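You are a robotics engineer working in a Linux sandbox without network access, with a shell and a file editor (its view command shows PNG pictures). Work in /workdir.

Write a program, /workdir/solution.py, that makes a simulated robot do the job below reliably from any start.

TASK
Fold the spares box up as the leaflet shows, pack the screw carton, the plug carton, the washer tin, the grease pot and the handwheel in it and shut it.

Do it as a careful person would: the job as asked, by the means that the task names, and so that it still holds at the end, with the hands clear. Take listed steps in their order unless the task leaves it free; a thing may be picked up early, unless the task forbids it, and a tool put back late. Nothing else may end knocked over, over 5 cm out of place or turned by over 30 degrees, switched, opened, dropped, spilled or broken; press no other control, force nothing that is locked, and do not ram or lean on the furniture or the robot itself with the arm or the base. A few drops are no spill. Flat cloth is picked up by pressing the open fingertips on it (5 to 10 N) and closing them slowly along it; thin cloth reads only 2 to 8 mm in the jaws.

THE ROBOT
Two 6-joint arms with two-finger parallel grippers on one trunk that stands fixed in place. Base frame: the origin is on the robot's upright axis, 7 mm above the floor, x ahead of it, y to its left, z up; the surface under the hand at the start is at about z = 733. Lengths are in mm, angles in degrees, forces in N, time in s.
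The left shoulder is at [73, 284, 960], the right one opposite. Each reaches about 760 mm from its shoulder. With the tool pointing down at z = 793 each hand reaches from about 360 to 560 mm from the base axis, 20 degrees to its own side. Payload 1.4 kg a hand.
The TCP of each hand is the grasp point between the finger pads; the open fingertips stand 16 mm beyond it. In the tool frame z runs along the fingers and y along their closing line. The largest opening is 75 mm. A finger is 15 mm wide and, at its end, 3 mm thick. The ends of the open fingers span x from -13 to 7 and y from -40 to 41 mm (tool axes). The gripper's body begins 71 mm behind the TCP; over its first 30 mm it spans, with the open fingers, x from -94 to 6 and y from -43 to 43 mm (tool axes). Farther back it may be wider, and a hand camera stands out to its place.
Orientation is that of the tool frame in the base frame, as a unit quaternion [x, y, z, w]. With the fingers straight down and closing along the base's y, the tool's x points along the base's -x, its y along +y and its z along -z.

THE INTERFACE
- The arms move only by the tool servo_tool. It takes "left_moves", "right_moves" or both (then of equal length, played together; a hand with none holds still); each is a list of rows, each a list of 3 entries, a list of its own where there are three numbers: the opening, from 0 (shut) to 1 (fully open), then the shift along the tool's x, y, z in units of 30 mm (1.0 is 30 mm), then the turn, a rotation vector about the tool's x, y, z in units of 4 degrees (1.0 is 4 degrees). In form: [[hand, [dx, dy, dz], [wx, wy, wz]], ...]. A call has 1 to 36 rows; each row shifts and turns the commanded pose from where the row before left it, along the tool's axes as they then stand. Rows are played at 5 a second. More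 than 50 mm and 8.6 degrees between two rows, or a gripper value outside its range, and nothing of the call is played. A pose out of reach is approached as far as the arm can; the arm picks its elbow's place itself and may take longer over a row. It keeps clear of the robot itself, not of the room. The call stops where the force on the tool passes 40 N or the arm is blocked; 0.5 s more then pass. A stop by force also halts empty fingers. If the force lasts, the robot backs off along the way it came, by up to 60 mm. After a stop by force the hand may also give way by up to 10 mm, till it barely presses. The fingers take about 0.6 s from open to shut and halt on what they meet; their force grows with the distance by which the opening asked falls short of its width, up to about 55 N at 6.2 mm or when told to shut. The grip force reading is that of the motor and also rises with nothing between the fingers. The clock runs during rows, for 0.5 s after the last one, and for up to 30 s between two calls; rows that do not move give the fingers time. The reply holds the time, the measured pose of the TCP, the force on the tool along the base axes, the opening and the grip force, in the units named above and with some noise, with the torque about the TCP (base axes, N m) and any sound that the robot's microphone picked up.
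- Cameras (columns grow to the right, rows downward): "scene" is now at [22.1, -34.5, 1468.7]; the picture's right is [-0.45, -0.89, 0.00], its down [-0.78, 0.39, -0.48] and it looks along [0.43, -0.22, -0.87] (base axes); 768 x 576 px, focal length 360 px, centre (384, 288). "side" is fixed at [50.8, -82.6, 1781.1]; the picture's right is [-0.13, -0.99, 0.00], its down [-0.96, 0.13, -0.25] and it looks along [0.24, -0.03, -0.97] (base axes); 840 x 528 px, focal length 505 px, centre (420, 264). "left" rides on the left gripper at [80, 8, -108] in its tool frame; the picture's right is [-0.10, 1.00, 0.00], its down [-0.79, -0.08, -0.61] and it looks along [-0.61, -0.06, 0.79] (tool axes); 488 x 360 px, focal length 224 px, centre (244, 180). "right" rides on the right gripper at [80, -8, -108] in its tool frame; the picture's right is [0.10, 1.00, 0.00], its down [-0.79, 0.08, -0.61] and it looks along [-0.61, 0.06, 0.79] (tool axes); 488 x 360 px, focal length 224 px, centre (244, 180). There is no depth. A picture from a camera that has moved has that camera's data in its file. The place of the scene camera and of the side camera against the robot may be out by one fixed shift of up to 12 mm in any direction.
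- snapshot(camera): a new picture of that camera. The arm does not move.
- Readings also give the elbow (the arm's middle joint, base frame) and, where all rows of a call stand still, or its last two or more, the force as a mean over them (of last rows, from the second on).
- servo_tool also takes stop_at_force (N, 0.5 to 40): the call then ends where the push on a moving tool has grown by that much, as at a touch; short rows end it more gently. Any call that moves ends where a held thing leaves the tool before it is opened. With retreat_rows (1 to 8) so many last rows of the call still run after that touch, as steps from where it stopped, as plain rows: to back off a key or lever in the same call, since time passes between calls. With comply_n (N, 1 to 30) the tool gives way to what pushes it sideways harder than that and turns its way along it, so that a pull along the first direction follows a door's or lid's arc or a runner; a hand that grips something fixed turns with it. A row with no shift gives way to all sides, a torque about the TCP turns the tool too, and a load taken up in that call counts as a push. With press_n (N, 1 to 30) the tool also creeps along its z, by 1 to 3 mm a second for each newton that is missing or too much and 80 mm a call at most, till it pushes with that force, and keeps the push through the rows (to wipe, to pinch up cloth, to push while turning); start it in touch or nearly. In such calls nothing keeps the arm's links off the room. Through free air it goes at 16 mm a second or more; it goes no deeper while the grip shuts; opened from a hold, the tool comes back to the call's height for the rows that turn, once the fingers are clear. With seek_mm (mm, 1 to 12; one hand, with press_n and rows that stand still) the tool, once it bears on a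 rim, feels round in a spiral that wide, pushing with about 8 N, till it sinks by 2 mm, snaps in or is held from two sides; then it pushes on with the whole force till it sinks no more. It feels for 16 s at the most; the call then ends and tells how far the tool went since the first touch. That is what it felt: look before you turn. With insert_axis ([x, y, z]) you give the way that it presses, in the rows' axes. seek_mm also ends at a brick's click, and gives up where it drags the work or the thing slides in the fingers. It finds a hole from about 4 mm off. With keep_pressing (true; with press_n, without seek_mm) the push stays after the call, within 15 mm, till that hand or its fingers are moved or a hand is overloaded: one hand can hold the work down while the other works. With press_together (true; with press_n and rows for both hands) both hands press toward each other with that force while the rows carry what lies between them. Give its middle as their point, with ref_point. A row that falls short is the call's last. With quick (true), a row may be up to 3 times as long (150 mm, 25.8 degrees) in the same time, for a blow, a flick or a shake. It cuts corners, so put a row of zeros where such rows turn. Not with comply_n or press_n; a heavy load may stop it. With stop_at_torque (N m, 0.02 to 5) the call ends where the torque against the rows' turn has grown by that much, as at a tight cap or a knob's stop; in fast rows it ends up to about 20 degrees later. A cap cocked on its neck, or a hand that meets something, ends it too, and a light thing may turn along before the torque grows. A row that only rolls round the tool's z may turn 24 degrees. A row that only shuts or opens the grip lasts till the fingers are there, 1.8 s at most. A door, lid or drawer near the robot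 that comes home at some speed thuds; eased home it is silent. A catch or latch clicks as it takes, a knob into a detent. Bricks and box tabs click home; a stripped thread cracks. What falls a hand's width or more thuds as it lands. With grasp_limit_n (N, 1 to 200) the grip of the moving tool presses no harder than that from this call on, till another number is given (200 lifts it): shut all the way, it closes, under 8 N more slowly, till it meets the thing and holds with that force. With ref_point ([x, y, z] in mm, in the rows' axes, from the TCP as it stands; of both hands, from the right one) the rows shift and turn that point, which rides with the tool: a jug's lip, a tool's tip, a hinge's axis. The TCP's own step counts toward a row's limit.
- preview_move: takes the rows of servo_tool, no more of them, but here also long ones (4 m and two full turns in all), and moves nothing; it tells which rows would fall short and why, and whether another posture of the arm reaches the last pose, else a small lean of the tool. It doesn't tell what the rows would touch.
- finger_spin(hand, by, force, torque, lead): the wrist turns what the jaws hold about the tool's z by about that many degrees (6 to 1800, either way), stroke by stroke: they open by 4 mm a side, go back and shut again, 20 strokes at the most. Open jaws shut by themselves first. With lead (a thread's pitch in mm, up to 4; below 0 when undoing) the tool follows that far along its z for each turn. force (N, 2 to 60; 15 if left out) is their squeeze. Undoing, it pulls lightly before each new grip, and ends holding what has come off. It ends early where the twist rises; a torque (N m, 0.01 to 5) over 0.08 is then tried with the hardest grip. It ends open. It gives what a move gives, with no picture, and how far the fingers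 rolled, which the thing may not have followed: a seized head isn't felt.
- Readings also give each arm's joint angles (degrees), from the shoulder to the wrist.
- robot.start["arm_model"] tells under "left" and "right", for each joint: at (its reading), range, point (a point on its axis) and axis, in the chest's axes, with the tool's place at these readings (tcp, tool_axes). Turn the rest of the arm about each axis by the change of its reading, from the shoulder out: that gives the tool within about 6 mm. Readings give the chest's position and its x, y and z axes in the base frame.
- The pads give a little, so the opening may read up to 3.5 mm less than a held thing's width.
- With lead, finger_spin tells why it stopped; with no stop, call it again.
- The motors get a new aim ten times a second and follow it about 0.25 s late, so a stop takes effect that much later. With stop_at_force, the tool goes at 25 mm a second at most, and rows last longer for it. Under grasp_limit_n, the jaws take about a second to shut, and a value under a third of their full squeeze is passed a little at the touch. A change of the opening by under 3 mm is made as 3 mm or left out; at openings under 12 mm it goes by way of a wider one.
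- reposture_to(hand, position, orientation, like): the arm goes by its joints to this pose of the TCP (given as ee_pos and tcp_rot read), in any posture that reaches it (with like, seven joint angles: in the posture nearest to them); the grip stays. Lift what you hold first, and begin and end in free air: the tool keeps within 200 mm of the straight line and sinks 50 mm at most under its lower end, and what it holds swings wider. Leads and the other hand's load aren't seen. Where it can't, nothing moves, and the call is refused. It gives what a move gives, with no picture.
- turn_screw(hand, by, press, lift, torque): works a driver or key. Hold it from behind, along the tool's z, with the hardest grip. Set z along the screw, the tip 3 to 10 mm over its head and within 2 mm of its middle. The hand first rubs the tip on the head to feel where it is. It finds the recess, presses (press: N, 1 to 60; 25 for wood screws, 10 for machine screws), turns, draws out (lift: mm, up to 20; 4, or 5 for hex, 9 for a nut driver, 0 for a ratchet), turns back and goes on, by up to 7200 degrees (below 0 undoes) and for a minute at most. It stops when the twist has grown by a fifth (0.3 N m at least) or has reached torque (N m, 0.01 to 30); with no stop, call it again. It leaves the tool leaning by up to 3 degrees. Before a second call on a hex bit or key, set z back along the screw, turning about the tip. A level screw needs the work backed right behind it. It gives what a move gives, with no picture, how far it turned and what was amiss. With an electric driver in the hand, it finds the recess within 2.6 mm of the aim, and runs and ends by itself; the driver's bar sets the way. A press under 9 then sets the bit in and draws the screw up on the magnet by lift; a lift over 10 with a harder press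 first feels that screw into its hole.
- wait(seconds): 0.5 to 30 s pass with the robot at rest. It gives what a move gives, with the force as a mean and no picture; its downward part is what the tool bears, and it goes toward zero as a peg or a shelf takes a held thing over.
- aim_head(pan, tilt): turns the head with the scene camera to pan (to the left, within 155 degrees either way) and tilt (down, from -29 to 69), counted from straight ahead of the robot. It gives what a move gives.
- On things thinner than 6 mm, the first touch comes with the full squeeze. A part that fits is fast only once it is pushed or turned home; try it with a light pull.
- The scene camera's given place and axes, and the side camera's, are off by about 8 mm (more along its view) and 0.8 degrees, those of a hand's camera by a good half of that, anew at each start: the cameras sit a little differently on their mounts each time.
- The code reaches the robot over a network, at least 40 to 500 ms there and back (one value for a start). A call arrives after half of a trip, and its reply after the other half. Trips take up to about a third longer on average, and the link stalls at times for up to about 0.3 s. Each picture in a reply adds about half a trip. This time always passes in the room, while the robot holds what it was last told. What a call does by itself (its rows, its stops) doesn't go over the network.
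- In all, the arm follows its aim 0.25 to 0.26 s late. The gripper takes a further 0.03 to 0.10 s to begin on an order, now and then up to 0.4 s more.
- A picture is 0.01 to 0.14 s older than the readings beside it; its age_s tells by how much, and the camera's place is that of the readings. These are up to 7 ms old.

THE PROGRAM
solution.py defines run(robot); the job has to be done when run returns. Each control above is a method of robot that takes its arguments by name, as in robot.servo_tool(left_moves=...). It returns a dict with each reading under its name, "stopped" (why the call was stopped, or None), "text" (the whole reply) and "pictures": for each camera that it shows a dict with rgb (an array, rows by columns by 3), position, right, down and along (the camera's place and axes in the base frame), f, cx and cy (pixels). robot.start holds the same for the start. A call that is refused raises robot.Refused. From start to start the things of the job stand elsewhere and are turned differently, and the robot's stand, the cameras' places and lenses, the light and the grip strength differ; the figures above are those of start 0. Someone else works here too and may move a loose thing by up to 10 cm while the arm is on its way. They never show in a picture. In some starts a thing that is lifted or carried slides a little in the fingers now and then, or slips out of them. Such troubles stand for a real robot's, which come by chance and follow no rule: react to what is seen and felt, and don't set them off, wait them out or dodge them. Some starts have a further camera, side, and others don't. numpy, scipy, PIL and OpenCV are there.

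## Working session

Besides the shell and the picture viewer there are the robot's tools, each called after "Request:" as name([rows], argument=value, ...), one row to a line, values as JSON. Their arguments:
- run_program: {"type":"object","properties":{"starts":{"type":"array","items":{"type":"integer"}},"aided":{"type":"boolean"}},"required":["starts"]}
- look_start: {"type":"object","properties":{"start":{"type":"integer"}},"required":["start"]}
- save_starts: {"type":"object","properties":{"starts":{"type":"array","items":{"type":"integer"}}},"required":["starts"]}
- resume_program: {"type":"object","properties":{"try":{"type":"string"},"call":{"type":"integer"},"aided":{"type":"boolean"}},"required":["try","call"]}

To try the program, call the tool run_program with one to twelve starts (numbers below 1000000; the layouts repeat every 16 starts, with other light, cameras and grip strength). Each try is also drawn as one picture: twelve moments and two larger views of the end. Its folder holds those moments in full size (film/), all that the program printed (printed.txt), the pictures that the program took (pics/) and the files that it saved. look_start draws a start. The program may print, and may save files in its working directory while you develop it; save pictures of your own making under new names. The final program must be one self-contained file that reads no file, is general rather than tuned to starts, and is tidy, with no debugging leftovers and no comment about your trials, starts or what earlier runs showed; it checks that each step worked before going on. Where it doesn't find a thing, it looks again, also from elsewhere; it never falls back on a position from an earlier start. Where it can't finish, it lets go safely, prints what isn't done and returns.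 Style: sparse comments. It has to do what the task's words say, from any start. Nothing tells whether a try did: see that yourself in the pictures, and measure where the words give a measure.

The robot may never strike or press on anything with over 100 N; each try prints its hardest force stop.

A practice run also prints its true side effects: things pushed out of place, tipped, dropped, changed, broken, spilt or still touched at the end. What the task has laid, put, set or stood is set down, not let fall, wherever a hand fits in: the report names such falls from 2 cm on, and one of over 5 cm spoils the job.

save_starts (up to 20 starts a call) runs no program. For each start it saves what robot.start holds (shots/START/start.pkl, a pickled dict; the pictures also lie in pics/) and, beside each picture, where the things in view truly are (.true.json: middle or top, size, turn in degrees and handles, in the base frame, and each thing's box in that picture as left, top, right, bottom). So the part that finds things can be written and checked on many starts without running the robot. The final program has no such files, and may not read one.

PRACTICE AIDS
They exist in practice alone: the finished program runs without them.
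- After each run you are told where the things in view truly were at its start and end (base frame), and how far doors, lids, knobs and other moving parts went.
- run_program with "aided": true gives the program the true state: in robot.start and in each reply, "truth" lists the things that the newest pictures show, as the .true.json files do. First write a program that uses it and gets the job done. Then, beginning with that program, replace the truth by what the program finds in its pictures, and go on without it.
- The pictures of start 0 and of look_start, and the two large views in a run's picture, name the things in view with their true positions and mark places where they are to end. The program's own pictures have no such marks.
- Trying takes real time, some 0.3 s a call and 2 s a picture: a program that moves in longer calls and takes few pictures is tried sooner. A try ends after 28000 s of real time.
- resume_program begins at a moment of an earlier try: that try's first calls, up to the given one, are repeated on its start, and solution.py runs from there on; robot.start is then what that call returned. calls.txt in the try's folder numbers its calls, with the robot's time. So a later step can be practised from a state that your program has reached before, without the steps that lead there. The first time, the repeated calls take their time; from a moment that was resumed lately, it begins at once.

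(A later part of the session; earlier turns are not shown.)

Request:
resume_program(try="105_start9", call=603, aided=true)

```text
start 9: the program ran to its end; ended at 3031 s after 619 calls; force stops 0; side effects: none; picture: runs/112_start9/film.png
truly, at the start (base frame, mm): spares box middle [314.0, 112.0, 751.0], turned 56.0 degrees; screw carton middle [476.0, -77.0, 760.0], turned -45.0 degrees; spares box inside top [313.0, 113.0, 752.0], turned 56.0 degrees; plug carton middle [588.0, 38.0, 760.0], turned 115.0 degrees; washer tin middle [436.0, -188.0, 759.0], turned -20.0 degrees; grease pot middle [583.0, -168.0, 761.0], turned 114.0 degrees; handwheel middle [724.0, -55.0, 761.0], turned -165.0 degrees; spares box back wall middle [218.0, 178.0, 751.0], turned to -0.0 degrees (shut 90.0, open 0.0); spares box front wall middle [410.0, 46.0, 751.0], turned to -0.0 degrees (shut 90.0, open 0.0); spares box left front ear middle [340.0, -58.0, 751.0], turned to -0.0 degrees (shut 90.0, open 0.0); spares box right side middle [385.0, 216.0, 751.0], turned to 0.0 degrees (shut 90.0, open 0.0); spares box left side middle [243.0, 8.0, 751.0], turned to 0.0 degrees (shut 90.0, open 0.0); spares box wall top middle [433.0, 30.0, 751.0], turned to -0.0 degrees (shut 90.0, open 0.0); spares box right back ear middle [290.0, 281.0, 751.0], turned to 0.0 degrees (shut 90.0, open 0.0); leaflet middle [423.0, 349.0, 896.0], turned -44.0 degrees; spares box right front ear middle [482.0, 150.0, 751.0], turned to -0.0 degrees (shut 90.0, open 0.0)
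truly, at the end (base frame, mm): spares box middle [577.0, -225.0, 751.0], turned 51.0 degrees; screw carton middle [555.0, -281.0, 763.0], turned 138.0 degrees; spares box inside top [575.0, -224.0, 752.0], turned 51.0 degrees; plug carton middle [612.0, -203.0, 763.0], turned -38.0 degrees; washer tin middle [507.0, -241.0, 762.0], turned 90.0 degrees; grease pot middle [527.0, -187.0, 764.0], turned -132.0 degrees; handwheel middle [574.0, -153.0, 764.0], turned 128.0 degrees; leaflet middle [423.0, 350.0, 896.0], turned -44.0 degrees; spares box left lid wing middle [387.0, -197.0, 850.0], turned to 90.0 degrees (shut 90.0, open 0.0); spares box lid flap middle [406.0, -87.0, 935.0], turned to 34.3 degrees (shut 90.0, open 0.0); spares box left back ear middle [460.0, -226.0, 776.0], turned to 85.5 degrees (shut 90.0, open 0.0); spares box lid middle [436.0, -112.0, 839.0], turned to 47.9 degrees (shut 90.0, open 0.0); spares box left side middle [513.0, -304.0, 775.0], turned to 89.1 degrees (shut 90.0, open 0.0); spares box back wall middle [487.0, -153.0, 757.0], turned to 13.7 degrees (shut 90.0, open 0.0); spares box right lid wing middle [508.0, -47.0, 850.0], turned to 93.1 degrees (shut 90.0, open 0.0); spares box right back ear middle [552.0, -109.0, 776.0], turned to 82.1 degrees (shut 90.0, open 0.0)
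truly, parts that move: spares box back wall turns from 90 (shut) to 0 (open) degrees: -0 at the start, -0.2 to 90.5 on the way, 13.7 at the end; spares box front wall turns from 90 (shut) to 0 (open) degrees: -0 at the start, -0 to 89.5 on the way, 89.5 at the end; spares box left front ear turns from 90 (shut) to 0 (open) degrees: -0 at the start, -0 to 89.9 on the way, 89.6 at the end; spares box right side turns from 90 (shut) to 0 (open) degrees: 0 at the start, 0 to 90.2 on the way, 89.1 at the end; spares box left side turns from 90 (shut) to 0 (open) degrees: 0 at the start, 0 to 90 on the way, 89.1 at the end; spares box wall top turns from 90 (shut) to 0 (open) degrees: -0 at the start, -0 to 80.6 on the way, 80.6 at the end; spares box right back ear turns from 90 (shut) to 0 (open) degrees: 0 at the start, 0 to 90 on the way, 82.1 at the end; spares box right front ear turns from 90 (shut) to 0 (open) degrees: -0 at the start, -0 to 89.6 on the way, 89.6 at the end
4/95 g 95/93/94 => [-5. -1.] -1 rlw95/94 rbe82/86 #10 
855s <llw@922> place -150->-34 580,-140,35 slid r 5 5 plan-29 r (20, 1, -9) 50,243 slip 18 [ 59.5  -5.8 -85.3] FAILED the finger slipped off the card g 0/2/2 => [-5. -1.] 0 llw0/2 rbe82/86 
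973s <llw@963> plan-44 r (20, 1, -9) 50,243 peak59,1N g 29/28/28 peak170,-3N g 92/93/93 g 92/99/97 => [-6. -2.] 0 llw92/97 rbe82/86 #11 
1127s <l@1024> plan-7 l (0, -1, 0) 0,118 g 13/13/13 => [-6. -2.] 0 l13/13 lf73/55 llw92/96 rbe82/86 #12 
1224s <bw@1061> place -108->-20 480,-120,16 slid r 5 5 plan-18 l (40, -1, -30) -0,10 g 0/26/25,20/16/14 g 19/6/3,20/48/44 => [-38.  39.] -13 bw19/3 l20/44 lf35/55 rbe82/87 #13 
1370s <bw@1108> place -150->-inf None FAILED the hands cannot get at the box g 19/18/18,20/19/17 g 19/22/22,20/12/13 => [-7.  1.] 0 bw19/22 l20/13 lf35/55 rbe82/86 
1397s <bw@1118> plan-10 r (30, -1, -20) -0,115 lag [-6.  5.  1.] lag [-4.  4.  1.] lag [-4.  5.  1.] lag [-4.  6.  2.] <near@1129> g 19/50/51,55/56/55 g 37/49/50,49/36/35 => [-7. -1.] 0 bw37/50 l49/35 lf28/52 llw91/97 
1524s <bw@1159> plan-13 r (30, -1, -20) -0,115 DRIFT right [-0.2 -2.2  3.8 -1.8 -0.3 -0.1] lag [ 0. 10. 11.] lag [ 2. 12. 12.] lag [-3. 26. 23.] FAILED the lid does not come down GLOST [0, 0, 0, 51, 0, 51, 0, 0, 0] g 53/92/89,57/18/16 g 53/62/61,57/48/48 => [-13.   6.] -1 bw53/61 l57/48 lf28/51 llw90/97 
1569s <bw@1179> place -150->-18 520,-120,33 place -150->-18 520,-120,33 place -150->-18 520,-120,33 place -150->-18 520,-120,33 FAILED the hands cannot get at the box g 53/52/52,57/58/58 DRIFT right [ 0.  -1.7 -1.8  2.3  3.1  1.4] g -0/51/52,73/28/28 => [-52.  -8.] -14 bw-0/52 l73/28 lf88/51 llw90/97 
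1621s <bw@1190> place -150->-14 460,-140,33 LOST 0 0.22 FAILED the box has moved GLOST [0, 0, 0, 0, 10, 0, 0, 0, 0] [0, 21, 0, 20, 20, 15, 19, 13] g 14/90/90,48/45/45 GLOST [14, 14, 19, 18, 21, 26, 19, 20, 14] [21, 14, 21, 21, 22, 19, 16, 16] g 14/91/91,48/45/45 => [-340. -288.] -48 bw14/91 l48/45 lf34/51 llw90/97 
1704s <bw@1202> place -150->-inf None FAILED the hands cannot get at the box GLOST [15, 15, 14, 19, 16, 13, 17, 16, 15] [21, 17, 15, 22, 15, 21, 23, 14] g 14/92/92,48/45/45 GLOST [17, 17, 15, 19, 15, 18, 17, 13, 16] [19, 14, 17, 14, 0, 12, 18, 19] g 14/92/91,48/48/45 => [-339. -315.] -48 bw14/91 l48/45 lf34/50 llw90/97 
1784s <bw@1208> place -150->-25 500,-200,3 LOST 0 0.0 FAILED the box has moved g 14/32/32,48/-3/-3 g 14/92/92,48/93/93 => [-336. -183.] 78 wt81/84 iw98/102 bw14/92 l48/93 lf34/50 llw90/97 
END <end@1222>
```

```bash
cd /workdir/src; wc -l *.py; cat mk.sh; cat h_lid.py i_run.py
```

```text
   163 a_kin.py
   101 b_box.py
   372 c_rig.py
   575 d_see.py
   229 e_plan.py
   278 f_fold.py
   146 g_pack.py
   107 h_lid.py
    29 i_run.py
   133 x_practice.py
  2133 total
# usage: mk.sh 'body of main' [RUN/CALL.pkl [call]]
cd /workdir/src; cat a_kin.py b_box.py c_rig.py d_see.py e_plan.py f_fold.py g_pack.py h_lid.py i_run.py x_practice.py > ../solution.py
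if [ -f "$1" ]; then cat $1 >> ../solution.py; else printf '\n\ndef main(rig):\n    global LOUD, WATCH; %s\n' "$1" >> ../solution.py; fi
python3 -c "
import sys,zlib,base64,glob
if len(sys.argv)>1:
    r,n=sys.argv[1].split('/'); f=glob.glob(f'/workdir/runs/{r}*/{n}.pkl')[0]
    print('STATE =',repr(base64.b85encode(zlib.compress(open(f,'rb').read())))); print('FIRST_CALL =',sys.argv[2] if len(sys.argv)>2 else n)
else: print('STATE = None')" $2 $3 >> ../solution.py
python3 -m py_compile ../solution.py; rm -rf ../__pycache__


# ---------------------------------------------------------------- the lid

# For the lid's two creases: the angle to bend each to, the angles to leave them at, and where to hold the box down.
HOISTS = {
    "lid": (50, {"lid": 12}, [(x, 118) for x in (-60, -25, 0, 25, 60)]),
    "back wall": (75, {"back wall": 32, "lid": 24}, [(0, -10), (0, 10), (-60, 10), (60, 10), (-25, 74), (33, 74)]),
}


def swung(box, angle):
    """The box with its lid so far from flat."""
    wall = min(box.angles["back wall"] + 0.58 * (angle - swing(box)), 88)
    return box.folded({"back wall": wall, "lid": angle - wall})


def swing(box):
    return box.angles["back wall"] + box.angles["lid"]


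def hoist(rig, name):
    """Pulls the lid up by its flap till a crease has given, and lowers it to where it rests."""
    peak, rest, spots = HOISTS[name]
    start = {"back wall": 0, name: rig.box.angles[name]}
    sweeps = [{**start, name: angle} for angle in np.linspace(start[name], peak, 7)]

    def held(way, angles, upright=84):
        box = rig.box.folded(angles)
        pull = np.interp(box.angles["back wall"], (25, 65), (0, 5)) * box.pose("lid")[1][:, 1]
        return pinch(box, "lid flap", way, upright - swing(box)).but(push=pull, speed=50)

    def steps(way, stride=1):
        first, *up = (held(way, angles) for angles in sweeps[::stride])
        last = held(way, rest, 94)
        a, b = pinch(rig.box.folded(start), "lid flap", way).but(R=first.R, width=44), last.but(width=40, hold=3)
        return [a.shifted(55 * Z), a, first.but(hold=6), *up, up[-1].but(hold=3), last, b, b.shifted(55 * Z, hold=0)]

    def ways(box):
        return [each_way(partial(steps, stride=3), (-40, 0, 40))], (*presses(box.folded(start), spots, 19), sweeps[-1])

    with working(rig, ways, sweeps) as (hand, way):
        for step in steps(way):
            rig.move(hand, [step], 25)
            log_step(rig, hand, step, step.p - rig.arms[hand].reached(step))
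        rig.box = rig.box.folded({**start, **rest, "lid flap": 55})


def on_lid(box, way, angle, radius, roll, **more):
    """The rear fingertip on the lid, while the front one hangs before the flap."""
    lid = swung(box, angle)
    return Hinge(box, "back wall", way).step(Hinge(lid, "lid", way).point(lid.angles["lid"], radius), roll, OPEN, **more)


def lowering_steps(box, way, count):
    steps = [on_lid(box, way, angle, np.interp(angle, (60, 100), (173, 149)), np.interp(angle, (110, 155), (0, -8)))
             .shifted(-Z * np.interp(angle, (60, 100), (30, 0))) for angle in np.linspace(min(swing(box), 140), 155, count)]
    behind = steps[0].shifted(20 * box.axes[:, 1])
    return [behind.shifted(90 * Z), behind, *steps]


def tucking_steps(box, way):
    """The front finger takes the flap past the inner wall and rolls up out of the way; the rear one presses the lid home."""
    return [on_lid(box, way, angle, radius, roll, push=box.axes @ (0, back, -down), speed=20) for angle, radius, roll, back, down in (
        (155, 122, -8, 0, 1), (155, 108, -8, 4, 1), (155, 96, -7, 7, 3), (163, 96, 1, 7, 2), (170, 96, 8, 6, 2),
        (170, 114, 8, -1, 1), (173, 118, 0, -1, 2), (181, 122, -10, 0, 5))]


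def backings(box):
    """The ways to put shut fingers behind the back wall, so that the box cannot slide."""
    options, back = [], box.axes[:, 1]
    for x, yaw, pitch, roll in product((-50, 0, 50), range(0, 360, 30), (0, -17, -34), (-25, 0, 25)):
        R = rot(X, pitch) @ rot(Y, roll) @ leaning(yaw)
        overhang = (np.vstack([FINGER_TAPER, FINGER_TAPER * (1, -1, 1)]) @ -R[1]).max()
        touch = Step(box.at(x, 101 + 30 * max(overhang, 0), 22), box.axes @ R, 0, speed=30)
        beside = touch.shifted(14 * back)
        steps = [beside.shifted(70 * Z), beside, touch.but(push=-6 * back), touch.but(push=-back)]
        options += [Option(hand, steps, abs(roll) / 10 + 8 * max(overhang, 0)) for hand in HANDS]
    return options, ("back wall", "lid"), swung(box, 155).angles


def shut_lid(rig, name):
    def ways(box):
        options = each_way(lambda way: lowering_steps(box, way, 3) + tucking_steps(box, way)[1::2], (-30, 0, 30))
        for option in options:
            option.alone = 4
        return (options, ALL_CARD, {"back wall": 0, name: 0}), backings(box)

    work, hold = arrange(rig, ways, [swung(rig.box, angle).angles for angle in np.arange(swing(rig.box), 90, 10)])
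    hand, steps = work.hand, tucking_steps(rig.box, work.way)
    approach(rig, hand, work.steps)
    lowering = lowering_steps(rig.box, work.way, 10)
    for part in (lowering[:-3], *zip(lowering[-3:])):
        rig.move(hand, part)
        log('lag', (rig.arms[hand].reached(part[-1]) - part[-1].p).round())
        if rig.arms[hand].reached(part[-1])[2] > part[-1].p[2] + 15:
            raise Failed("the lid does not come down")
    rig.box = swung(rig.box, 155)
    rig.travel(hold.hand, hold.steps[0])
    rig.move(hold.hand, hold.steps[1::2])
    rig.hold = hold
    save(rig, 'near')
    rig.guide(hand, steps, 3, (3, 0, 7))
    rig.hold = None
    rig.move(hold.hand, hold.steps[1::-1])
    rig.move(hand, [steps[-1].but(push=-14 * Z, hold=3), steps[-1].but(push=0 * Z), steps[-1].shifted(140 * Z, push=0 * Z, speed=60)])
    rig.box = swung(rig.box, 182)


# ---------------------------------------------------------------- the job

JOB = [
    ("find the things", lambda rig: rig.eyes.survey()),
    ("fold the sides up", fold_sides),
    *((f"turn the {ear} in", fold, turn_in, 72, ear) for ear in EARS),
    ("raise the front wall", fold, raise_front, 11, "wall top", "inner wall"),
    ("lock the front wall", fold, lock_front, 165, "wall top", "inner wall"),
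    ("pack the spares", pack_all),
    ("fold the lid flap", fold, turn_up, 58, "lid flap"),
    *((f"fold the {wing}", fold, turn_up, 85, wing) for wing in WINGS),
    ("crease the lid", fold, hoist, 5, "lid"),
    ("raise the back wall", fold, hoist, 36, "back wall", "lid"),
    ("shut the lid", fold, shut_lid, 177, "back wall", "lid"),
]


def run(robot):
    rig = Rig(robot)
    for done, (_, step, *details) in enumerate(JOB):
        try:
            step(rig, *details)
        except (Failed, robot.Refused) as failure:
            rig.let_go()
            print(f"Stopped, as {failure}. Still to do:", "; ".join(what for what, *_ in JOB[done:]))
            return
    print("The box is folded, packed and shut.")
```

```bash
cd /workdir/src; cat d_see.py
```

```text
# ---------------------------------------------------------------- seeing

BENCH_HEIGHT = 740.0
MOUNTS = {"left": ((79.7, 8.1, -108.1), (-0.4974, -0.5472, 1.6015)), "right": ((80.7, -8.3, -107.3), (-0.5342, -0.4841, 1.4144))}
FINGER_OUTLINE = np.array([(9.8, 19, -48), (6, 7.5, -10.5), (6, 2.7, 16), (6, 0, 16), (-7, 0, 16), (-40, -0.3, -34)])


def rim_samples():
    """Points along the edges of each panel, the way out of the panel there, and whether that edge is a cut one."""
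    rows = []
    for index, (_, _, _, flat) in enumerate(PANELS.values()):
        for a, b in zip(flat, np.roll(flat, -1, 0)):
            out = unit(np.cross(b - a, Z))
            out *= np.sign(out @ (a - flat.mean(0)))
            for point in np.linspace(a, b, 2 * int(np.linalg.norm(b - a) / 7) + 1)[1::2]:
                cut = all(cv2.pointPolygonTest(np.float32(other[3][:, :2]), tuple((point + out)[:2]), False) < 0 for other in PANELS.values())
                rows.append((index, point, out, cut))
    return [np.array(column) for column in zip(*rows)]


RIM_PANEL, RIM_POINT, RIM_OUT, RIM_CUT = rim_samples()
RIM_EDGE = np.cumsum(np.r_[0, (np.diff(RIM_PANEL) != 0) | (np.abs(np.diff(RIM_OUT, axis=0)).max(1) > 0.01)])


def rim(box):
    """The rim's points in the room, with the ways out and the panels' normals."""
    shifts, turns = (np.array(part)[RIM_PANEL] for part in zip(*map(box.pose, PANELS)))
    return shifts + np.einsum("nij,nj->ni", turns, RIM_POINT), np.einsum("nij,nj->ni", turns, RIM_OUT), turns[..., 2]


class Lens:
    def __init__(self, place, axes, f, centre):
        self.place, self.axes, self.f, self.centre = place, axes, f, centre

    def pixels(self, points):
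        seen = (points - self.place) @ self.axes
        return np.clip(seen[..., :2] * self.f / np.maximum(seen[..., 2:], 1.0), -2e4, 2e4) + self.centre

    def on_level(self, pixels, z):
        rays = (pixels - self.centre) / self.f @ self.axes.T[:2] + self.axes[:, 2]
        return self.place + rays * (z - self.place[2]) / np.minimum(rays[..., 2:], -0.05)

    def edges(self, points, alongs, outs):
        """The pixels of points on edges, and the edges' normals in the picture."""
        at = self.pixels(points)
        normals = unit(self.pixels(points + alongs) - at)[:, ::-1] * (-1, 1)
        return at, normals * np.sign(((self.pixels(points + outs) - at) * normals).sum(1))[:, None]


def sample(image, pixels):
    return map_coordinates(image, [pixels[..., 1], pixels[..., 0]], np.float32, order=1)


def across(image, at, normals, offsets):
    return sample(image, at[:, None] + normals[:, None] * np.reshape(offsets, (-1, 1)))


class View:
    """A picture with its colours sorted. The green of the bench tells the camera's colour cast."""

    def __init__(self, camera, picture, cast=None):
        self.camera, self.picture = camera, picture
        self.q, self.mount, self.arms = None, None, []
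        self.rgb = cv2.GaussianBlur(np.float32(picture["rgb"]), (0, 0), 0.8)
        r, g, b = np.moveaxis(self.rgb, 2, 0)
        warm, golden = (r - g) / (r + g + 8), (g - b) / (g + b + 8)
        bench = (warm < -0.025) & (golden > 0.02)
        if bench.sum() > (500 if cast is None else 5000):
            cast = np.median([warm[bench], golden[bench]], 1) - (-0.095, 0.04)
        self.cast = cast
        self.warm, self.golden = np.subtract([warm, golden], np.reshape((0.02, 0.06) if cast is None else cast, (2, 1, 1)))
        self.ruddy = r - g
        self.card = (np.abs(self.warm - 0.095) < 0.05) & (np.abs(self.golden - 0.135) < 0.08)
        self.green = (self.warm < -0.045) & (self.golden > -0.04)
        level = np.median(np.r_[g[self.green | self.card], 90])
        self.pale = (np.abs(self.warm + 0.005) < 0.04) & (g > 1.05 * level)
        patches = cv2.connectedComponents(np.uint8(self.rgb.max(2) < 0.6 * level))[1]
        self.dark = ~np.isin(patches, [0, *patches[-1]])
        self.kind = np.float32(self.card) - (self.green | self.pale)
        self.light = np.log(r + 12)
        self.flutes = np.tanh(cv2.GaussianBlur(cv2.morphologyEx(self.light, cv2.MORPH_BLACKHAT, np.ones((7, 7))), (0, 0), 1) / 0.35)

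    def lens(self, errors):
        """The errors are the camera's turn, that of its focal length in percent, and those of what carries it."""
        picture = self.picture
        if self.camera == "scene":
            place = picture["position"] + errors[4:]
            axes = turned(errors[:3]) @ Rot.from_matrix(np.transpose([picture[key] for key in ("right", "down", "along")])).as_matrix()
        else:
            p, R = Build(self.camera, errors[4:]).pose(self.q)
            place = p + R @ (MOUNTS[self.camera][0] + self.mount)
            axes = R @ turned(errors[:3]) @ Rot.from_rotvec(MOUNTS[self.camera][1]).as_matrix()
        return Lens(place, axes, picture["f"] * (1 + errors[3] / 100), np.array([picture["cx"], picture["cy"]]) - 0.5)

    def cover(self, lens, box):
        mask = np.zeros(self.card.shape, np.uint8)
        for name in PANELS:
            cv2.fillPoly(mask, [np.int32(lens.pixels(box.outline(name)).round())], 1)
        return mask

    def misfit(self, lens, box):
        """The share of bare bench where the box should be."""
        inside = cv2.erode(self.cover(lens, box), np.ones((5, 5))) > 0
        return self.green[inside].sum() / ((self.green | self.card)[inside].sum() + 1)

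    def past_arms(self, lens):
        clear = np.pad(np.ones(np.subtract(self.card.shape, 4), np.uint8), 2)
        for centres, radii in self.arms:
            for pixel, depth, radius in zip(lens.pixels(centres), (centres - lens.place) @ lens.axes[:, 2], radii):
                if depth > 1.5 * radius + 10:
                    cv2.circle(clear, tuple(map(int, pixel)), int(lens.f * (radius + 2) / depth), 0, -1)
        return clear

    def likeness(self, lens, clear, box, names):
        """How well the picture bears out the faces and edges of these panels, and the dark flutes in the cut ones."""
        points, outs, faces = rim(box)
        own = np.isin(RIM_PANEL, [list(PANELS).index(name) for name in names])
        own[own] = ~box.hides(lens.place, points[own] + outs[own])
        points, outs, faces = points[own], outs[own], faces[own]
        alongs, sights = np.cross(outs, faces), unit(lens.place - points)
        facing, at = (outs * sights).sum(1) > 0, lens.pixels(points)
        weight = np.minimum(np.linalg.norm(lens.pixels(points + 7 * alongs) - at, axis=1), 7) * sample(clear, at)
        score = 2 * (weight * RIM_CUT[own] * facing) @ sample(self.flutes, at)
        for face in (faces, -faces):
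            sides = across(self.light, *lens.edges(points + face * CARD / 2, alongs, np.cross(alongs, sights)), (-1, 1))
            steps = np.tanh((sides[:, 1] - sides[:, 0]) / 0.3) * (facing | ((face * sights).sum(1) > 0))
            score += np.abs(np.bincount(RIM_EDGE[own], weight * steps, 1)).sum()
        return score + 0.08 * self.kind[(self.cover(lens, box) & clear) > 0].sum()

    def skyline(self, lens, box):
        """Which of the rim's points lie on the box's outline, with their pixels and normals."""
        points, outs, faces = rim(box)
        alongs = np.cross(outs, faces)
        aside = np.cross(alongs, points - lens.place)
        aside *= np.sign((aside * outs).sum(1))[:, None]
        lift = np.sign((aside * faces).sum(1))[:, None] * CARD / 2
        at, normals = lens.edges(points + lift * faces, alongs, unit(aside))
        free = across(self.cover(lens, box), at, normals, (2, 5, 8)).max(1) == 0
        free &= (at > 3).all(1) & (at < 2 * lens.centre - 3).all(1)
        return free, at[free], normals[free]

    def card_edges(self, at, normals, reach):
        """How far along each normal the card ends; nan where it doesn't."""
        offsets = np.arange(-reach - 3, reach + 3.1, 0.5)
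        kind, ruddy = (across(image, at, normals, offsets) for image in (self.kind, self.ruddy))
        drop = ruddy[:, 4:-8] - ruddy[:, 8:-4]
        score = drop * (kind[:, :-12] > 0.5) * (kind[:, 12:] < -0.5) * (1 - 0.5 * np.abs(offsets[6:-6]) / reach)
        rows, k = np.arange(len(at)), score[:, 1:-1].argmax(1) + 1
        before, peak, after = drop[rows, k - 1], drop[rows, k], drop[rows, k + 1]
        found = (score[rows, k] > 3) & (peak >= np.maximum(before, after))
        return np.where(found, offsets[k + 6] + 0.25 * (before - after) / np.minimum(before - 2 * peak + after, -1e-6), np.nan)


def mount_error(view):
    """How far a hand's camera sits from its nominal place, from the outline of the open fingers."""
    corners = FINGER_OUTLINE + Y * OPEN / 2
    points, alongs = [], []
    for side, (a, b, count) in product((1, -1), zip(corners, corners[1:], (12, 8, 3, 3, 12))):
        points += list(np.linspace(a, b, count + 2)[1:-1] * (1, side, 1))
        alongs += [unit(b - a) * (side, 1, side)] * count
    points, picture = np.array(points), view.picture
    place, turn = MOUNTS[view.camera]
    lens = Lens(place, Rot.from_rotvec(turn).as_matrix(), picture["f"], np.array([picture["cx"], picture["cy"]]) - 0.5)
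    normals = unit(lens.pixels(points + alongs) - lens.pixels(points))[:, ::-1] * (-1, 1)
    slopes = np.gradient(view.rgb[..., :2].max(2))[::-1]

    def contrast(pixels):
        return sum(sample(slope, pixels) * normals[:, k] for k, slope in enumerate(slopes))

    shifts = np.array(list(product(np.arange(-16.5, 17, 1.5), repeat=3)))
    shift = shifts[np.tanh(contrast(lens.pixels(points - shifts[:, None])) / 4).mean(1).argmax()]
    for reach in (4, 2.5, 2):
        tried = lens.pixels(points - shift) + np.multiply.outer(np.arange(-reach, reach + 0.1, 0.25), normals)
        edges = tried[contrast(tried).argmax(0), np.arange(len(points))]
        shift = least_squares(lambda s: ((lens.pixels(points - s) - edges) * normals).sum(1), shift, loss="soft_l1", f_scale=0.4).x
    return shift


class Tracker:
    """A Kalman filter over the box's place and angles and the errors of the cameras and arms."""

    PARTS = {"place": np.r_[0:4], "angles": np.r_[4:19], "scene": np.r_[19:26], "left": np.r_[26:50], "right": np.r_[50:74]}
    PLAY = np.array([0.1, 0.15, 0.2, 0.4, 0.3, 0.3])
    HAND = np.r_[0.5, 0.5, 0.5, 1, 0.6, 1.5, 1.5, 5, 1.5, 5, PLAY, 12, 6, 6, 0.8, 0.8, 2, 2, 2]

    def __init__(self):
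        self.state = np.zeros(74)
        self.spread = np.diag(np.r_[0, 0, 8, 0, 0, np.full(14, 0.4), 0.6, 0.6, 0.6, 1, 6, 6, 8, self.HAND, self.HAND] ** 2)
        self.postures = dict.fromkeys(HANDS, 0.0)

    @staticmethod
    def box_of(state):
        return Box(state[:3], state[3], zip(PANELS, state[4:19]))

    @property
    def box(self):
        return self.box_of(self.state)

    @box.setter
    def box(self, box):
        self.state[:19] = [*box.centre, box.yaw, *box.angles.values()]

    def lens(self, view):
        return view.lens(self.state[self.PARTS[view.camera]])

    def build(self, hand):
        return Build(hand, self.state[self.PARTS[hand][4:]])

    def doubt(self, shift=0.0, turn=0.0, angles=()):
        more = np.r_[shift, shift, 0, turn, [dict(angles).get(name, 0) for name in PANELS]]
        self.spread[:19, :19] += np.diag(more ** 2)

    def loosen(self, hand, q):
        """What is known of the joints' play fades as the arm moves."""
        kept = np.exp(-np.linalg.norm(q - self.postures[hand]) / 60)
        play = self.PARTS[hand][10:16]
        self.state[play] *= kept
        self.spread[play] *= kept
        self.spread[:, play] *= kept
        self.spread[play, play] += (1 - kept ** 2) * self.PLAY ** 2
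        self.postures[hand] = q

    def update(self, view):
        """Fits the box's outline to a picture. Returns how many points of it agree."""
        def outline(state):
            return view.lens(state[self.PARTS[view.camera]]).pixels(rim(self.box_of(state))[0])

        if view.camera in HANDS:
            self.loosen(view.camera, view.q)
        state, first = self.state, outline(self.state)
        slopes = np.zeros((*first.shape, len(state)))
        for k in np.r_[0:19, self.PARTS[view.camera]]:
            slopes[..., k] = (outline(state + 0.05 * np.eye(len(state))[k]) - first) / 0.05
        for reach in (45, 30, 20, 13, 8, 5, 3, 2):
            lens, box = view.lens(state[self.PARTS[view.camera]]), self.box_of(state)
            free, at, normals = view.skyline(lens, box)
            J = np.einsum("ni,nik->nk", normals, slopes[free])
            unsure = 3 * np.sqrt(np.einsum("nk,nk->n", J @ self.spread, J)) + 4
            if reach > 1.5 * unsure.max(initial=4):
                continue
            off = view.card_edges(at, normals, reach)
            misfit = off + J @ (state - self.state)
            found = np.abs(misfit) < 1.5 * unsure
            J, misfit, left = J[found], misfit[found], off[found]
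            for _ in range(6):
                noise = (0.5 + reach / 8) ** 2 * (1 + (4 * left / reach) ** 2) ** (1 if reach > 5 else 2)
                gain = np.linalg.solve(J @ self.spread @ J.T + np.diag(noise), J @ self.spread).T
                left = misfit - J @ gain @ misfit
            state = self.state + gain @ misfit
        agreeing = int((np.abs(left) < 0.8).sum())
        if agreeing < max(10, 0.6 * len(left)):
            return 0
        self.state, self.spread = state, self.spread - gain @ J @ self.spread
        self.spread = (self.spread + self.spread.T) / 2
        return agreeing


class TopView:
    """A picture redrawn from above, as if all of it lay at one height."""

    def __init__(self, view, lens, middle, size, step, yaw=0.0):
        ticks = np.arange(-size / 2, size / 2 + step / 2, step)
        self.view, self.step = view, step
        self.points = middle + ticks[:, None, None] * heading(yaw + 90) + ticks[:, None] * heading(yaw)
        self.pixels = np.float32(lens.pixels(self.points))

    def of(self, image):
        return cv2.remap(np.float32(image), self.pixels, None, cv2.INTER_LINEAR)

    def stencil(self, polygons, reach):
        n = int(reach / self.step)
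        fine = np.zeros((8 * n + 4,) * 2, np.float32)
        for polygon in polygons:
            cv2.fillPoly(fine, [np.int32(polygon[:, :2] * 4 / self.step + 4 * n + 2)], 1)
        return cv2.resize(fine, (2 * n + 1,) * 2, interpolation=cv2.INTER_AREA)

    def best(self, scores):
        k = np.unravel_index(scores.argmax(), scores.shape)
        return scores[k], self.points[k]


def slid(image, stencil):
    return cv2.filter2D(image, -1, stencil, borderType=cv2.BORDER_CONSTANT)


def find_box(view, lens, box):
    """The likeliest places for a box that is folded like this one."""
    plan = TopView(view, lens, np.array([400, 0, box.centre[2]]), 1300, 4)
    card, other = plan.of(view.card), plan.of(view.kind < 0)
    found = []
    for yaw in range(-180, 180, 3):
        outlines = (lens.pixels(box.moved(box.centre, yaw).outline(name)) for name in PANELS)
        shape = plan.stencil([lens.on_level(pixels, box.centre[2]) - box.centre for pixels in outlines], 440)
        border = cv2.dilate(shape, np.ones((9, 9))) - shape
        found.append((*plan.best(slid(card, shape - 2 * border) - 3 * slid(other, shape)), yaw))
    return [box.moved(centre, yaw) for _, centre, yaw in sorted(found, key=lambda each: -each[0])[:6]]


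def find_room(view, lens, z):
    """The bench, and the walls and the leaflet that stand at it, as blocks."""
    plan = TopView(view, lens, np.array([300, 0, z]), 1600, 3)
    green = cv2.morphologyEx(np.uint8(plan.of(view.green & (view.rgb[..., 1] > 35)) > 0.5), cv2.MORPH_OPEN, np.ones((5, 5)))
    border = plan.points[green > cv2.erode(green, np.ones((3, 3)))]

    def bounds(yaw):
        points = border @ rot(Z, yaw)
        low, high = np.percentile(points, (1.5, 98.5), axis=0)
        return (np.minimum(np.abs(points - low), np.abs(points - high))[:, :2] < 4).sum(), low, high

    yaw = max(np.arange(-20, 70, 0.5), key=lambda yaw: bounds(yaw)[0])
    axes, (_, low, high) = rot(Z, yaw), bounds(yaw)
    strip = np.stack(np.broadcast_arrays(high[0] - np.arange(100.0, 145)[:, None], np.arange(low[1], high[1]), z), -1)
    bare, pale, card = (sample(np.float32(mask), lens.pixels(strip @ axes.T)) for mask in (view.green, view.pale, view.card))
    paper = np.convolve((pale + card - 3 * bare)[:9].mean(0), np.ones(420), "valid")
    edge = np.argmax(paper - np.arange(len(paper)) / 5)
    foot = strip[0, edge] - X * np.clip(pale[:, edge + 20:edge + 70].sum(0).mean(), 15, 35)
    return [block(0 * Z, axes, low - 40 * Z, high + 300 * Y)], [
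        block(0 * Z, axes, (high[0], -2e3, 0), (2e3, 2e3, 2e3)), block(0 * Z, axes, (-500, low[1], 0), (2e3, -2e3, 2e3)),
        block(axes @ foot, axes @ rot(Y, 22.2), 0 * Z, (50, 435, 319))]


class Spare:
    """A thing to be packed. It shows its colour between two depths below its top, and may have a mark in the middle.

    One with a hub, given by its width and the height of its foot, is held by that."""

    def __init__(self, size, depths, colour, mark=None, hub=None):
        self.size, self.depths, self.colour, self.mark, self.hub = np.array(size, float), depths, colour, mark, hub
        self.round = size[0] == size[1]
        self.radius = np.linalg.norm(self.outline(0)[0])
        self.foot, self.yaw = None, 0.0

    def block(self):
        half = self.size * (0.45 if self.round else 0.5)
        return block(self.foot, rot(Z, self.yaw), half * (-1, -1, 0), (*half[:2], self.size[2]))

    def outline(self, yaw):
        if self.round:
            return np.array([heading(deg) for deg in range(0, 360, 20)]) * self.size[0] / 2
        return np.array([(-1, -1, 0), (1, -1, 0), (1, 1, 0), (-1, 1, 0)]) * self.size / 2 @ rot(Z, yaw).T

    def find(self, view, lens, near, size, walls=()):
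        """Looks for it on a square round a point of what it stands on. Returns its foot and yaw, or None."""
        top = near + self.size[2] * Z
        for size, step, turn in ((size, 2, 15), (24, 1, 2)):
            plan = TopView(view, lens, top, size + 110, step)
            own = cv2.morphologyEx(plan.of(self.colour(view)), cv2.MORPH_CLOSE, np.ones((9 // step | 1,) * 2))
            weight = np.float32((np.abs(plan.points - top).max(2) < size / 2) & (block_gaps(plan.points, 10, walls) > 0))
            if self.mark:
                weight *= np.minimum(8 * cv2.blur(plan.of(self.mark(view)), (16 // step + 1,) * 2), 1)
            found = []
            for yaw in (0,) if self.round else range(0, 180, turn):
                rims = lens.on_level(lens.pixels(np.vstack([top + self.outline(yaw) - depth * Z for depth in self.depths])), top[2])
                shape = plan.stencil([cv2.convexHull(np.float32(rims - top)[:, :2].copy())[:, 0]], 70)
                ring = cv2.dilate(shape, np.ones((12 // step + 1,) * 2)) - shape
                found.append((*plan.best(weight * slid(own, shape / shape.sum() - ring / ring.sum())), yaw))
            score, top, yaw = max(found, key=lambda each: each[0])
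        return (top - self.size[2] * Z, yaw) if score > 0.45 else None


def spares():
    return {
        "screw carton": Spare((68, 44, 22), (0, 22), lambda view: view.golden < -0.1),
        "plug carton": Spare((54, 40, 22), (0, 22), lambda view: (view.golden > 0.3) & (view.warm < 0.25)),
        "washer tin": Spare((46, 46, 20), (0, 0), lambda view: view.pale),
        "grease pot": Spare((40, 40, 24), (0, 8), lambda view: view.warm > 0.25),
        "handwheel": Spare((46, 46, 24), (12, 24), lambda view: view.dark, lambda view: view.golden > 0.17, (22, 12)),
    }


def best_of(fits):
    return max(fits, key=lambda fit: fit[1])


class Eyes:
    """Keeps the rig's knowledge of the box, the spares and its own arms up to date."""

    def __init__(self, rig):
        self.rig, self.tracker = rig, Tracker()
        self.casts, self.mounts, self.rng = {}, {hand: [] for hand in HANDS}, np.random.default_rng(0)

    def view(self, camera):
        arms, reply = self.rig.arms, self.rig.robot.wait(seconds=0.5)
        view = View(camera, self.rig.robot.snapshot(camera=camera)["pictures"][camera], self.casts.get(camera))
        self.casts[camera] = view.cast
        for arm in arms.values():
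            arm.read(reply)
            centres, radii = arm.build.balls(arm.q[None], arm.opening)
            view.arms.append((centres[0], radii))
        if camera in HANDS:
            mounts = self.mounts[camera]
            if len(mounts) < 7 and arms[camera].opening > OPEN - 1:
                mounts.append(mount_error(view))
            view.q, view.mount = arms[camera].posture(), np.median(mounts, 0)
        return view

    def fitted(self, views, box, *doubts):
        """What the tracker would make of these pictures, starting from this box, and how many points then agree."""
        tracker = deepcopy(self.tracker)
        tracker.box = box
        tracker.doubt(*doubts)
        return tracker, sum(map(tracker.update, views))

    def believe(self, tracker, agreeing):
        self.tracker, self.rig.box = tracker, tracker.box
        for hand, arm in self.rig.arms.items():
            arm.build = tracker.build(hand)
        return agreeing

    def locate(self, view, box):
        return best_of(self.fitted([view], each, 12, 2) for each in [box] + find_box(view, self.tracker.lens(view), box))

    def confirm(self):
        view = self.view("scene")
        if view.misfit(self.tracker.lens(view), self.rig.box) > 0.04:
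            raise Failed("the box has moved")

    def track(self, hands=(), shift=3, turn=1):
        """Finds the box again, which has most likely moved no further than this. Returns how far it has."""
        box, views = self.rig.box, [self.view(camera) for camera in ("scene", *hands)]
        tracker, agreeing = self.fitted(views, box, shift, turn)
        if not agreeing or views[0].misfit(tracker.lens(views[0]), tracker.box) > 0.04:
            log('LOST', agreeing, round(views[0].misfit(tracker.lens(views[0]), tracker.box), 3))
            tracker, agreeing = self.fitted(views, self.locate(views[0], box)[0].box, 12, 3)
        if not agreeing:
            raise Failed("the box is not to be seen")
        self.believe(tracker, agreeing)
        return box.distance(tracker.box)

    def gauge(self, shapes, views=()):
        """Finds out which of these sets of angles the box has. Returns how many points then agree."""
        views, names = views or [self.view(camera) for camera in ("scene", *HANDS)], list(shapes[0])

        def fit(box, doubt=20):
            return self.fitted(views, box, 8, 3, {name: doubt if name in names else 1 for name in list(PANELS)[1:]})

        fits, others = [fit(self.rig.box)], [self.rig.box.folded(shape) for shape in ({}, *shapes[::len(shapes) // 6])]
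        if best_of(fits)[1] < 40:
            fits += map(fit, others)
            log('GLOST', [fit[1] for fit in fits])
        if best_of(fits)[1] < 40:
            fits += [fit(self.locate(views[0], other)[0].box) for other in others]
            log([fit[1] for fit in fits[-len(others):]])
        tracker = best_of(fits)[0]
        box, lenses, moving = tracker.box, [tracker.lens(view) for view in views], borne_by(names)
        clears = [view.past_arms(lens) for view, lens in zip(views, lenses)]

        @cache
        def score(angles):
            shape = box.folded(dict(zip(names, angles)))
            return sum(view.likeness(lens, clear, shape, moving) for view, lens, clear in zip(views, lenses, clears))

        best = [tuple(shape[name] for name in names) for shape in (*shapes, box.angles)]
        for step in (2, 1, 1):
            best = [near for angles in sorted(set(best), key=score)[-5:] for near in product(*((a - step, a, a + step) for a in angles))]
        box = self.rig.box.moved(box.centre, box.yaw).folded(dict(zip(names, max(best, key=score))))
        agreeing = self.believe(*fit(box, 1.5))
        log_gauge(self, names, views, box)
        return agreeing

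    def inspect(self, shapes):
        """Gauges with the arms out of the way, and then with each hand in turn."""
        rig = self.rig
        for _ in range(3):
            rig.park(*HANDS)
            views = [self.view("scene")]
            if "back wall" in shapes[0]:
                self.gauge(shapes, views)
            target = np.mean([rig.box.outline(name).mean(0) for name in shapes[0]], 0)
            for hand in HANDS:
                for option in self.lookouts([hand], [target])[:3]:
                    with suppress(Failed):
                        rig.travel(hand, option.steps[0])
                        views.append(self.view(hand))
                        break
                rig.park(hand)
            if self.gauge(shapes, views):
                return
        raise Failed("the box is not to be seen")

    def survey(self):
        rig, blank = self.rig, Box((400, 0, BENCH_HEIGHT), 0)
        for pan, tilt in ((-5, 62), (15, 66), (-25, 55)):
            rig.robot.aim_head(pan=pan, tilt=tilt)
            view = self.view("scene")
            rig.bench, rig.walls = find_room(view, self.tracker.lens(view), BENCH_HEIGHT)
            rig.park(*HANDS)
            tracker, agreeing = self.locate(self.view("scene"), blank)
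            if agreeing > 60:
                break
        else:
            raise Failed("the flat box is not to be seen")
        self.believe(tracker, agreeing)
        self.look_round()
        for hand in HANDS:
            self.calibrate(hand)
        self.look_round()
        for name in spares().keys() - rig.spares.keys():
            self.search(name)

    def look_round(self):
        rig, view = self.rig, self.view("scene")
        self.believe(*self.fitted([view], rig.box))
        rig.bench, rig.walls = find_room(view, self.tracker.lens(view), rig.box.centre[2])
        for name in spares():
            self.spot(name, view)

    def count_spares(self):
        if self.rig.spares:
            self.rig.park(*HANDS)
            view = self.glance("scene")
            for name in self.rig.spares:
                self.spot(name, view, 260)

    def glance(self, camera):
        view = self.view(camera)
        self.believe(*self.fitted([view], self.rig.box, 1, 0.4))
        return view

    def spot(self, name, view, size=None):
        """Looks for a spare on a square round its last place, or on all of the bench."""
        rig = self.rig
        spare, z, lens = rig.spares.get(name) or spares()[name], rig.box.centre[2], self.tracker.lens(view)
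        found = spare.find(view, lens, spare.foot if size else np.array([480, -80, z]), size or 760, rig.walls)
        if found:
            foot, spare.yaw = found
            if size and view.camera in HANDS and np.linalg.norm(foot - spare.foot) < 30:
                # A flat view tells little about the distance.
                sight = unit(foot - lens.place)
                ahead = unit(sight * (1, 1, 0))
                foot = foot - ahead * (ahead @ (foot - spare.foot)) * np.interp(-sight[2], (0.62, 0.78), (0.9, 0))
            spare.foot, rig.spares[name] = np.array([*foot[:2], z + CARD * rig.box.holds(foot)]), spare
            log_spot(self, name, view)
        return bool(found)

    def search(self, name):
        rig = self.rig
        rig.park(*HANDS)
        if self.spot(name, self.glance("scene")):
            return
        for x, y in ((0, -300), (0, 0), (150, -450), (-100, -450), (180, -150), (-150, -150)):
            for option in self.lookouts(HANDS, [rig.box.at(x, y, 0)], 60)[:1]:
                with suppress(Failed):
                    rig.travel(option.hand, option.steps[0])
                    if self.spot(name, self.glance(option.hand)) or self.spot(name, self.glance("scene")):
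                        return
        raise Failed(f"the {name} is not to be seen")

    def lookouts(self, hands, targets, count=150):
        """Free postures from which a hand's camera sees one of these points."""
        rng, options = self.rng, []
        for hand, target, _ in product(hands, targets, range(count)):
            R = leaning(*rng.uniform(0, (360, 360, 38)))
            sight = R @ (-0.45, 0, 0.89)
            if sight[2] < -0.65:
                options.append(Option(hand, [Step(target - sight * rng.uniform(230, 330), R, OPEN, np.array(MOUNTS[hand][0]))]))
        return [option for option in self.rig.rate(options) if option.merit > -10 and self.rig.apart(option.hand, option.balls)[0] > 12]

    def calibrate(self, hand):
        rig, arm = self.rig, self.rig.arms[hand]
        targets = [rig.box.at(x, y, 0) for x, y in ((-90, -120), (90, -120), (100, 100), (0, -100))]
        goals = arm.postures([option.steps[0] for option in self.lookouts([hand], targets)])
        visited, good = [], 0
        while good < 6:
            if len(visited) >= min(len(goals), 14):
                raise Failed(f"the {hand} camera does not find the box")
            novelty = np.linalg.norm(goals[:, None] - visited, axis=2).min(1) if visited else -np.abs(goals - goals.mean(0)).sum(1)
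            visited.append(goals[novelty.argmax()])
            with suppress(Failed):
                rig.go(hand, visited[-1], OPEN)
                good += self.believe(*self.fitted([self.view(hand)], rig.box)) > 25
        rig.park(hand)
        arm.doubt = 0.0
```

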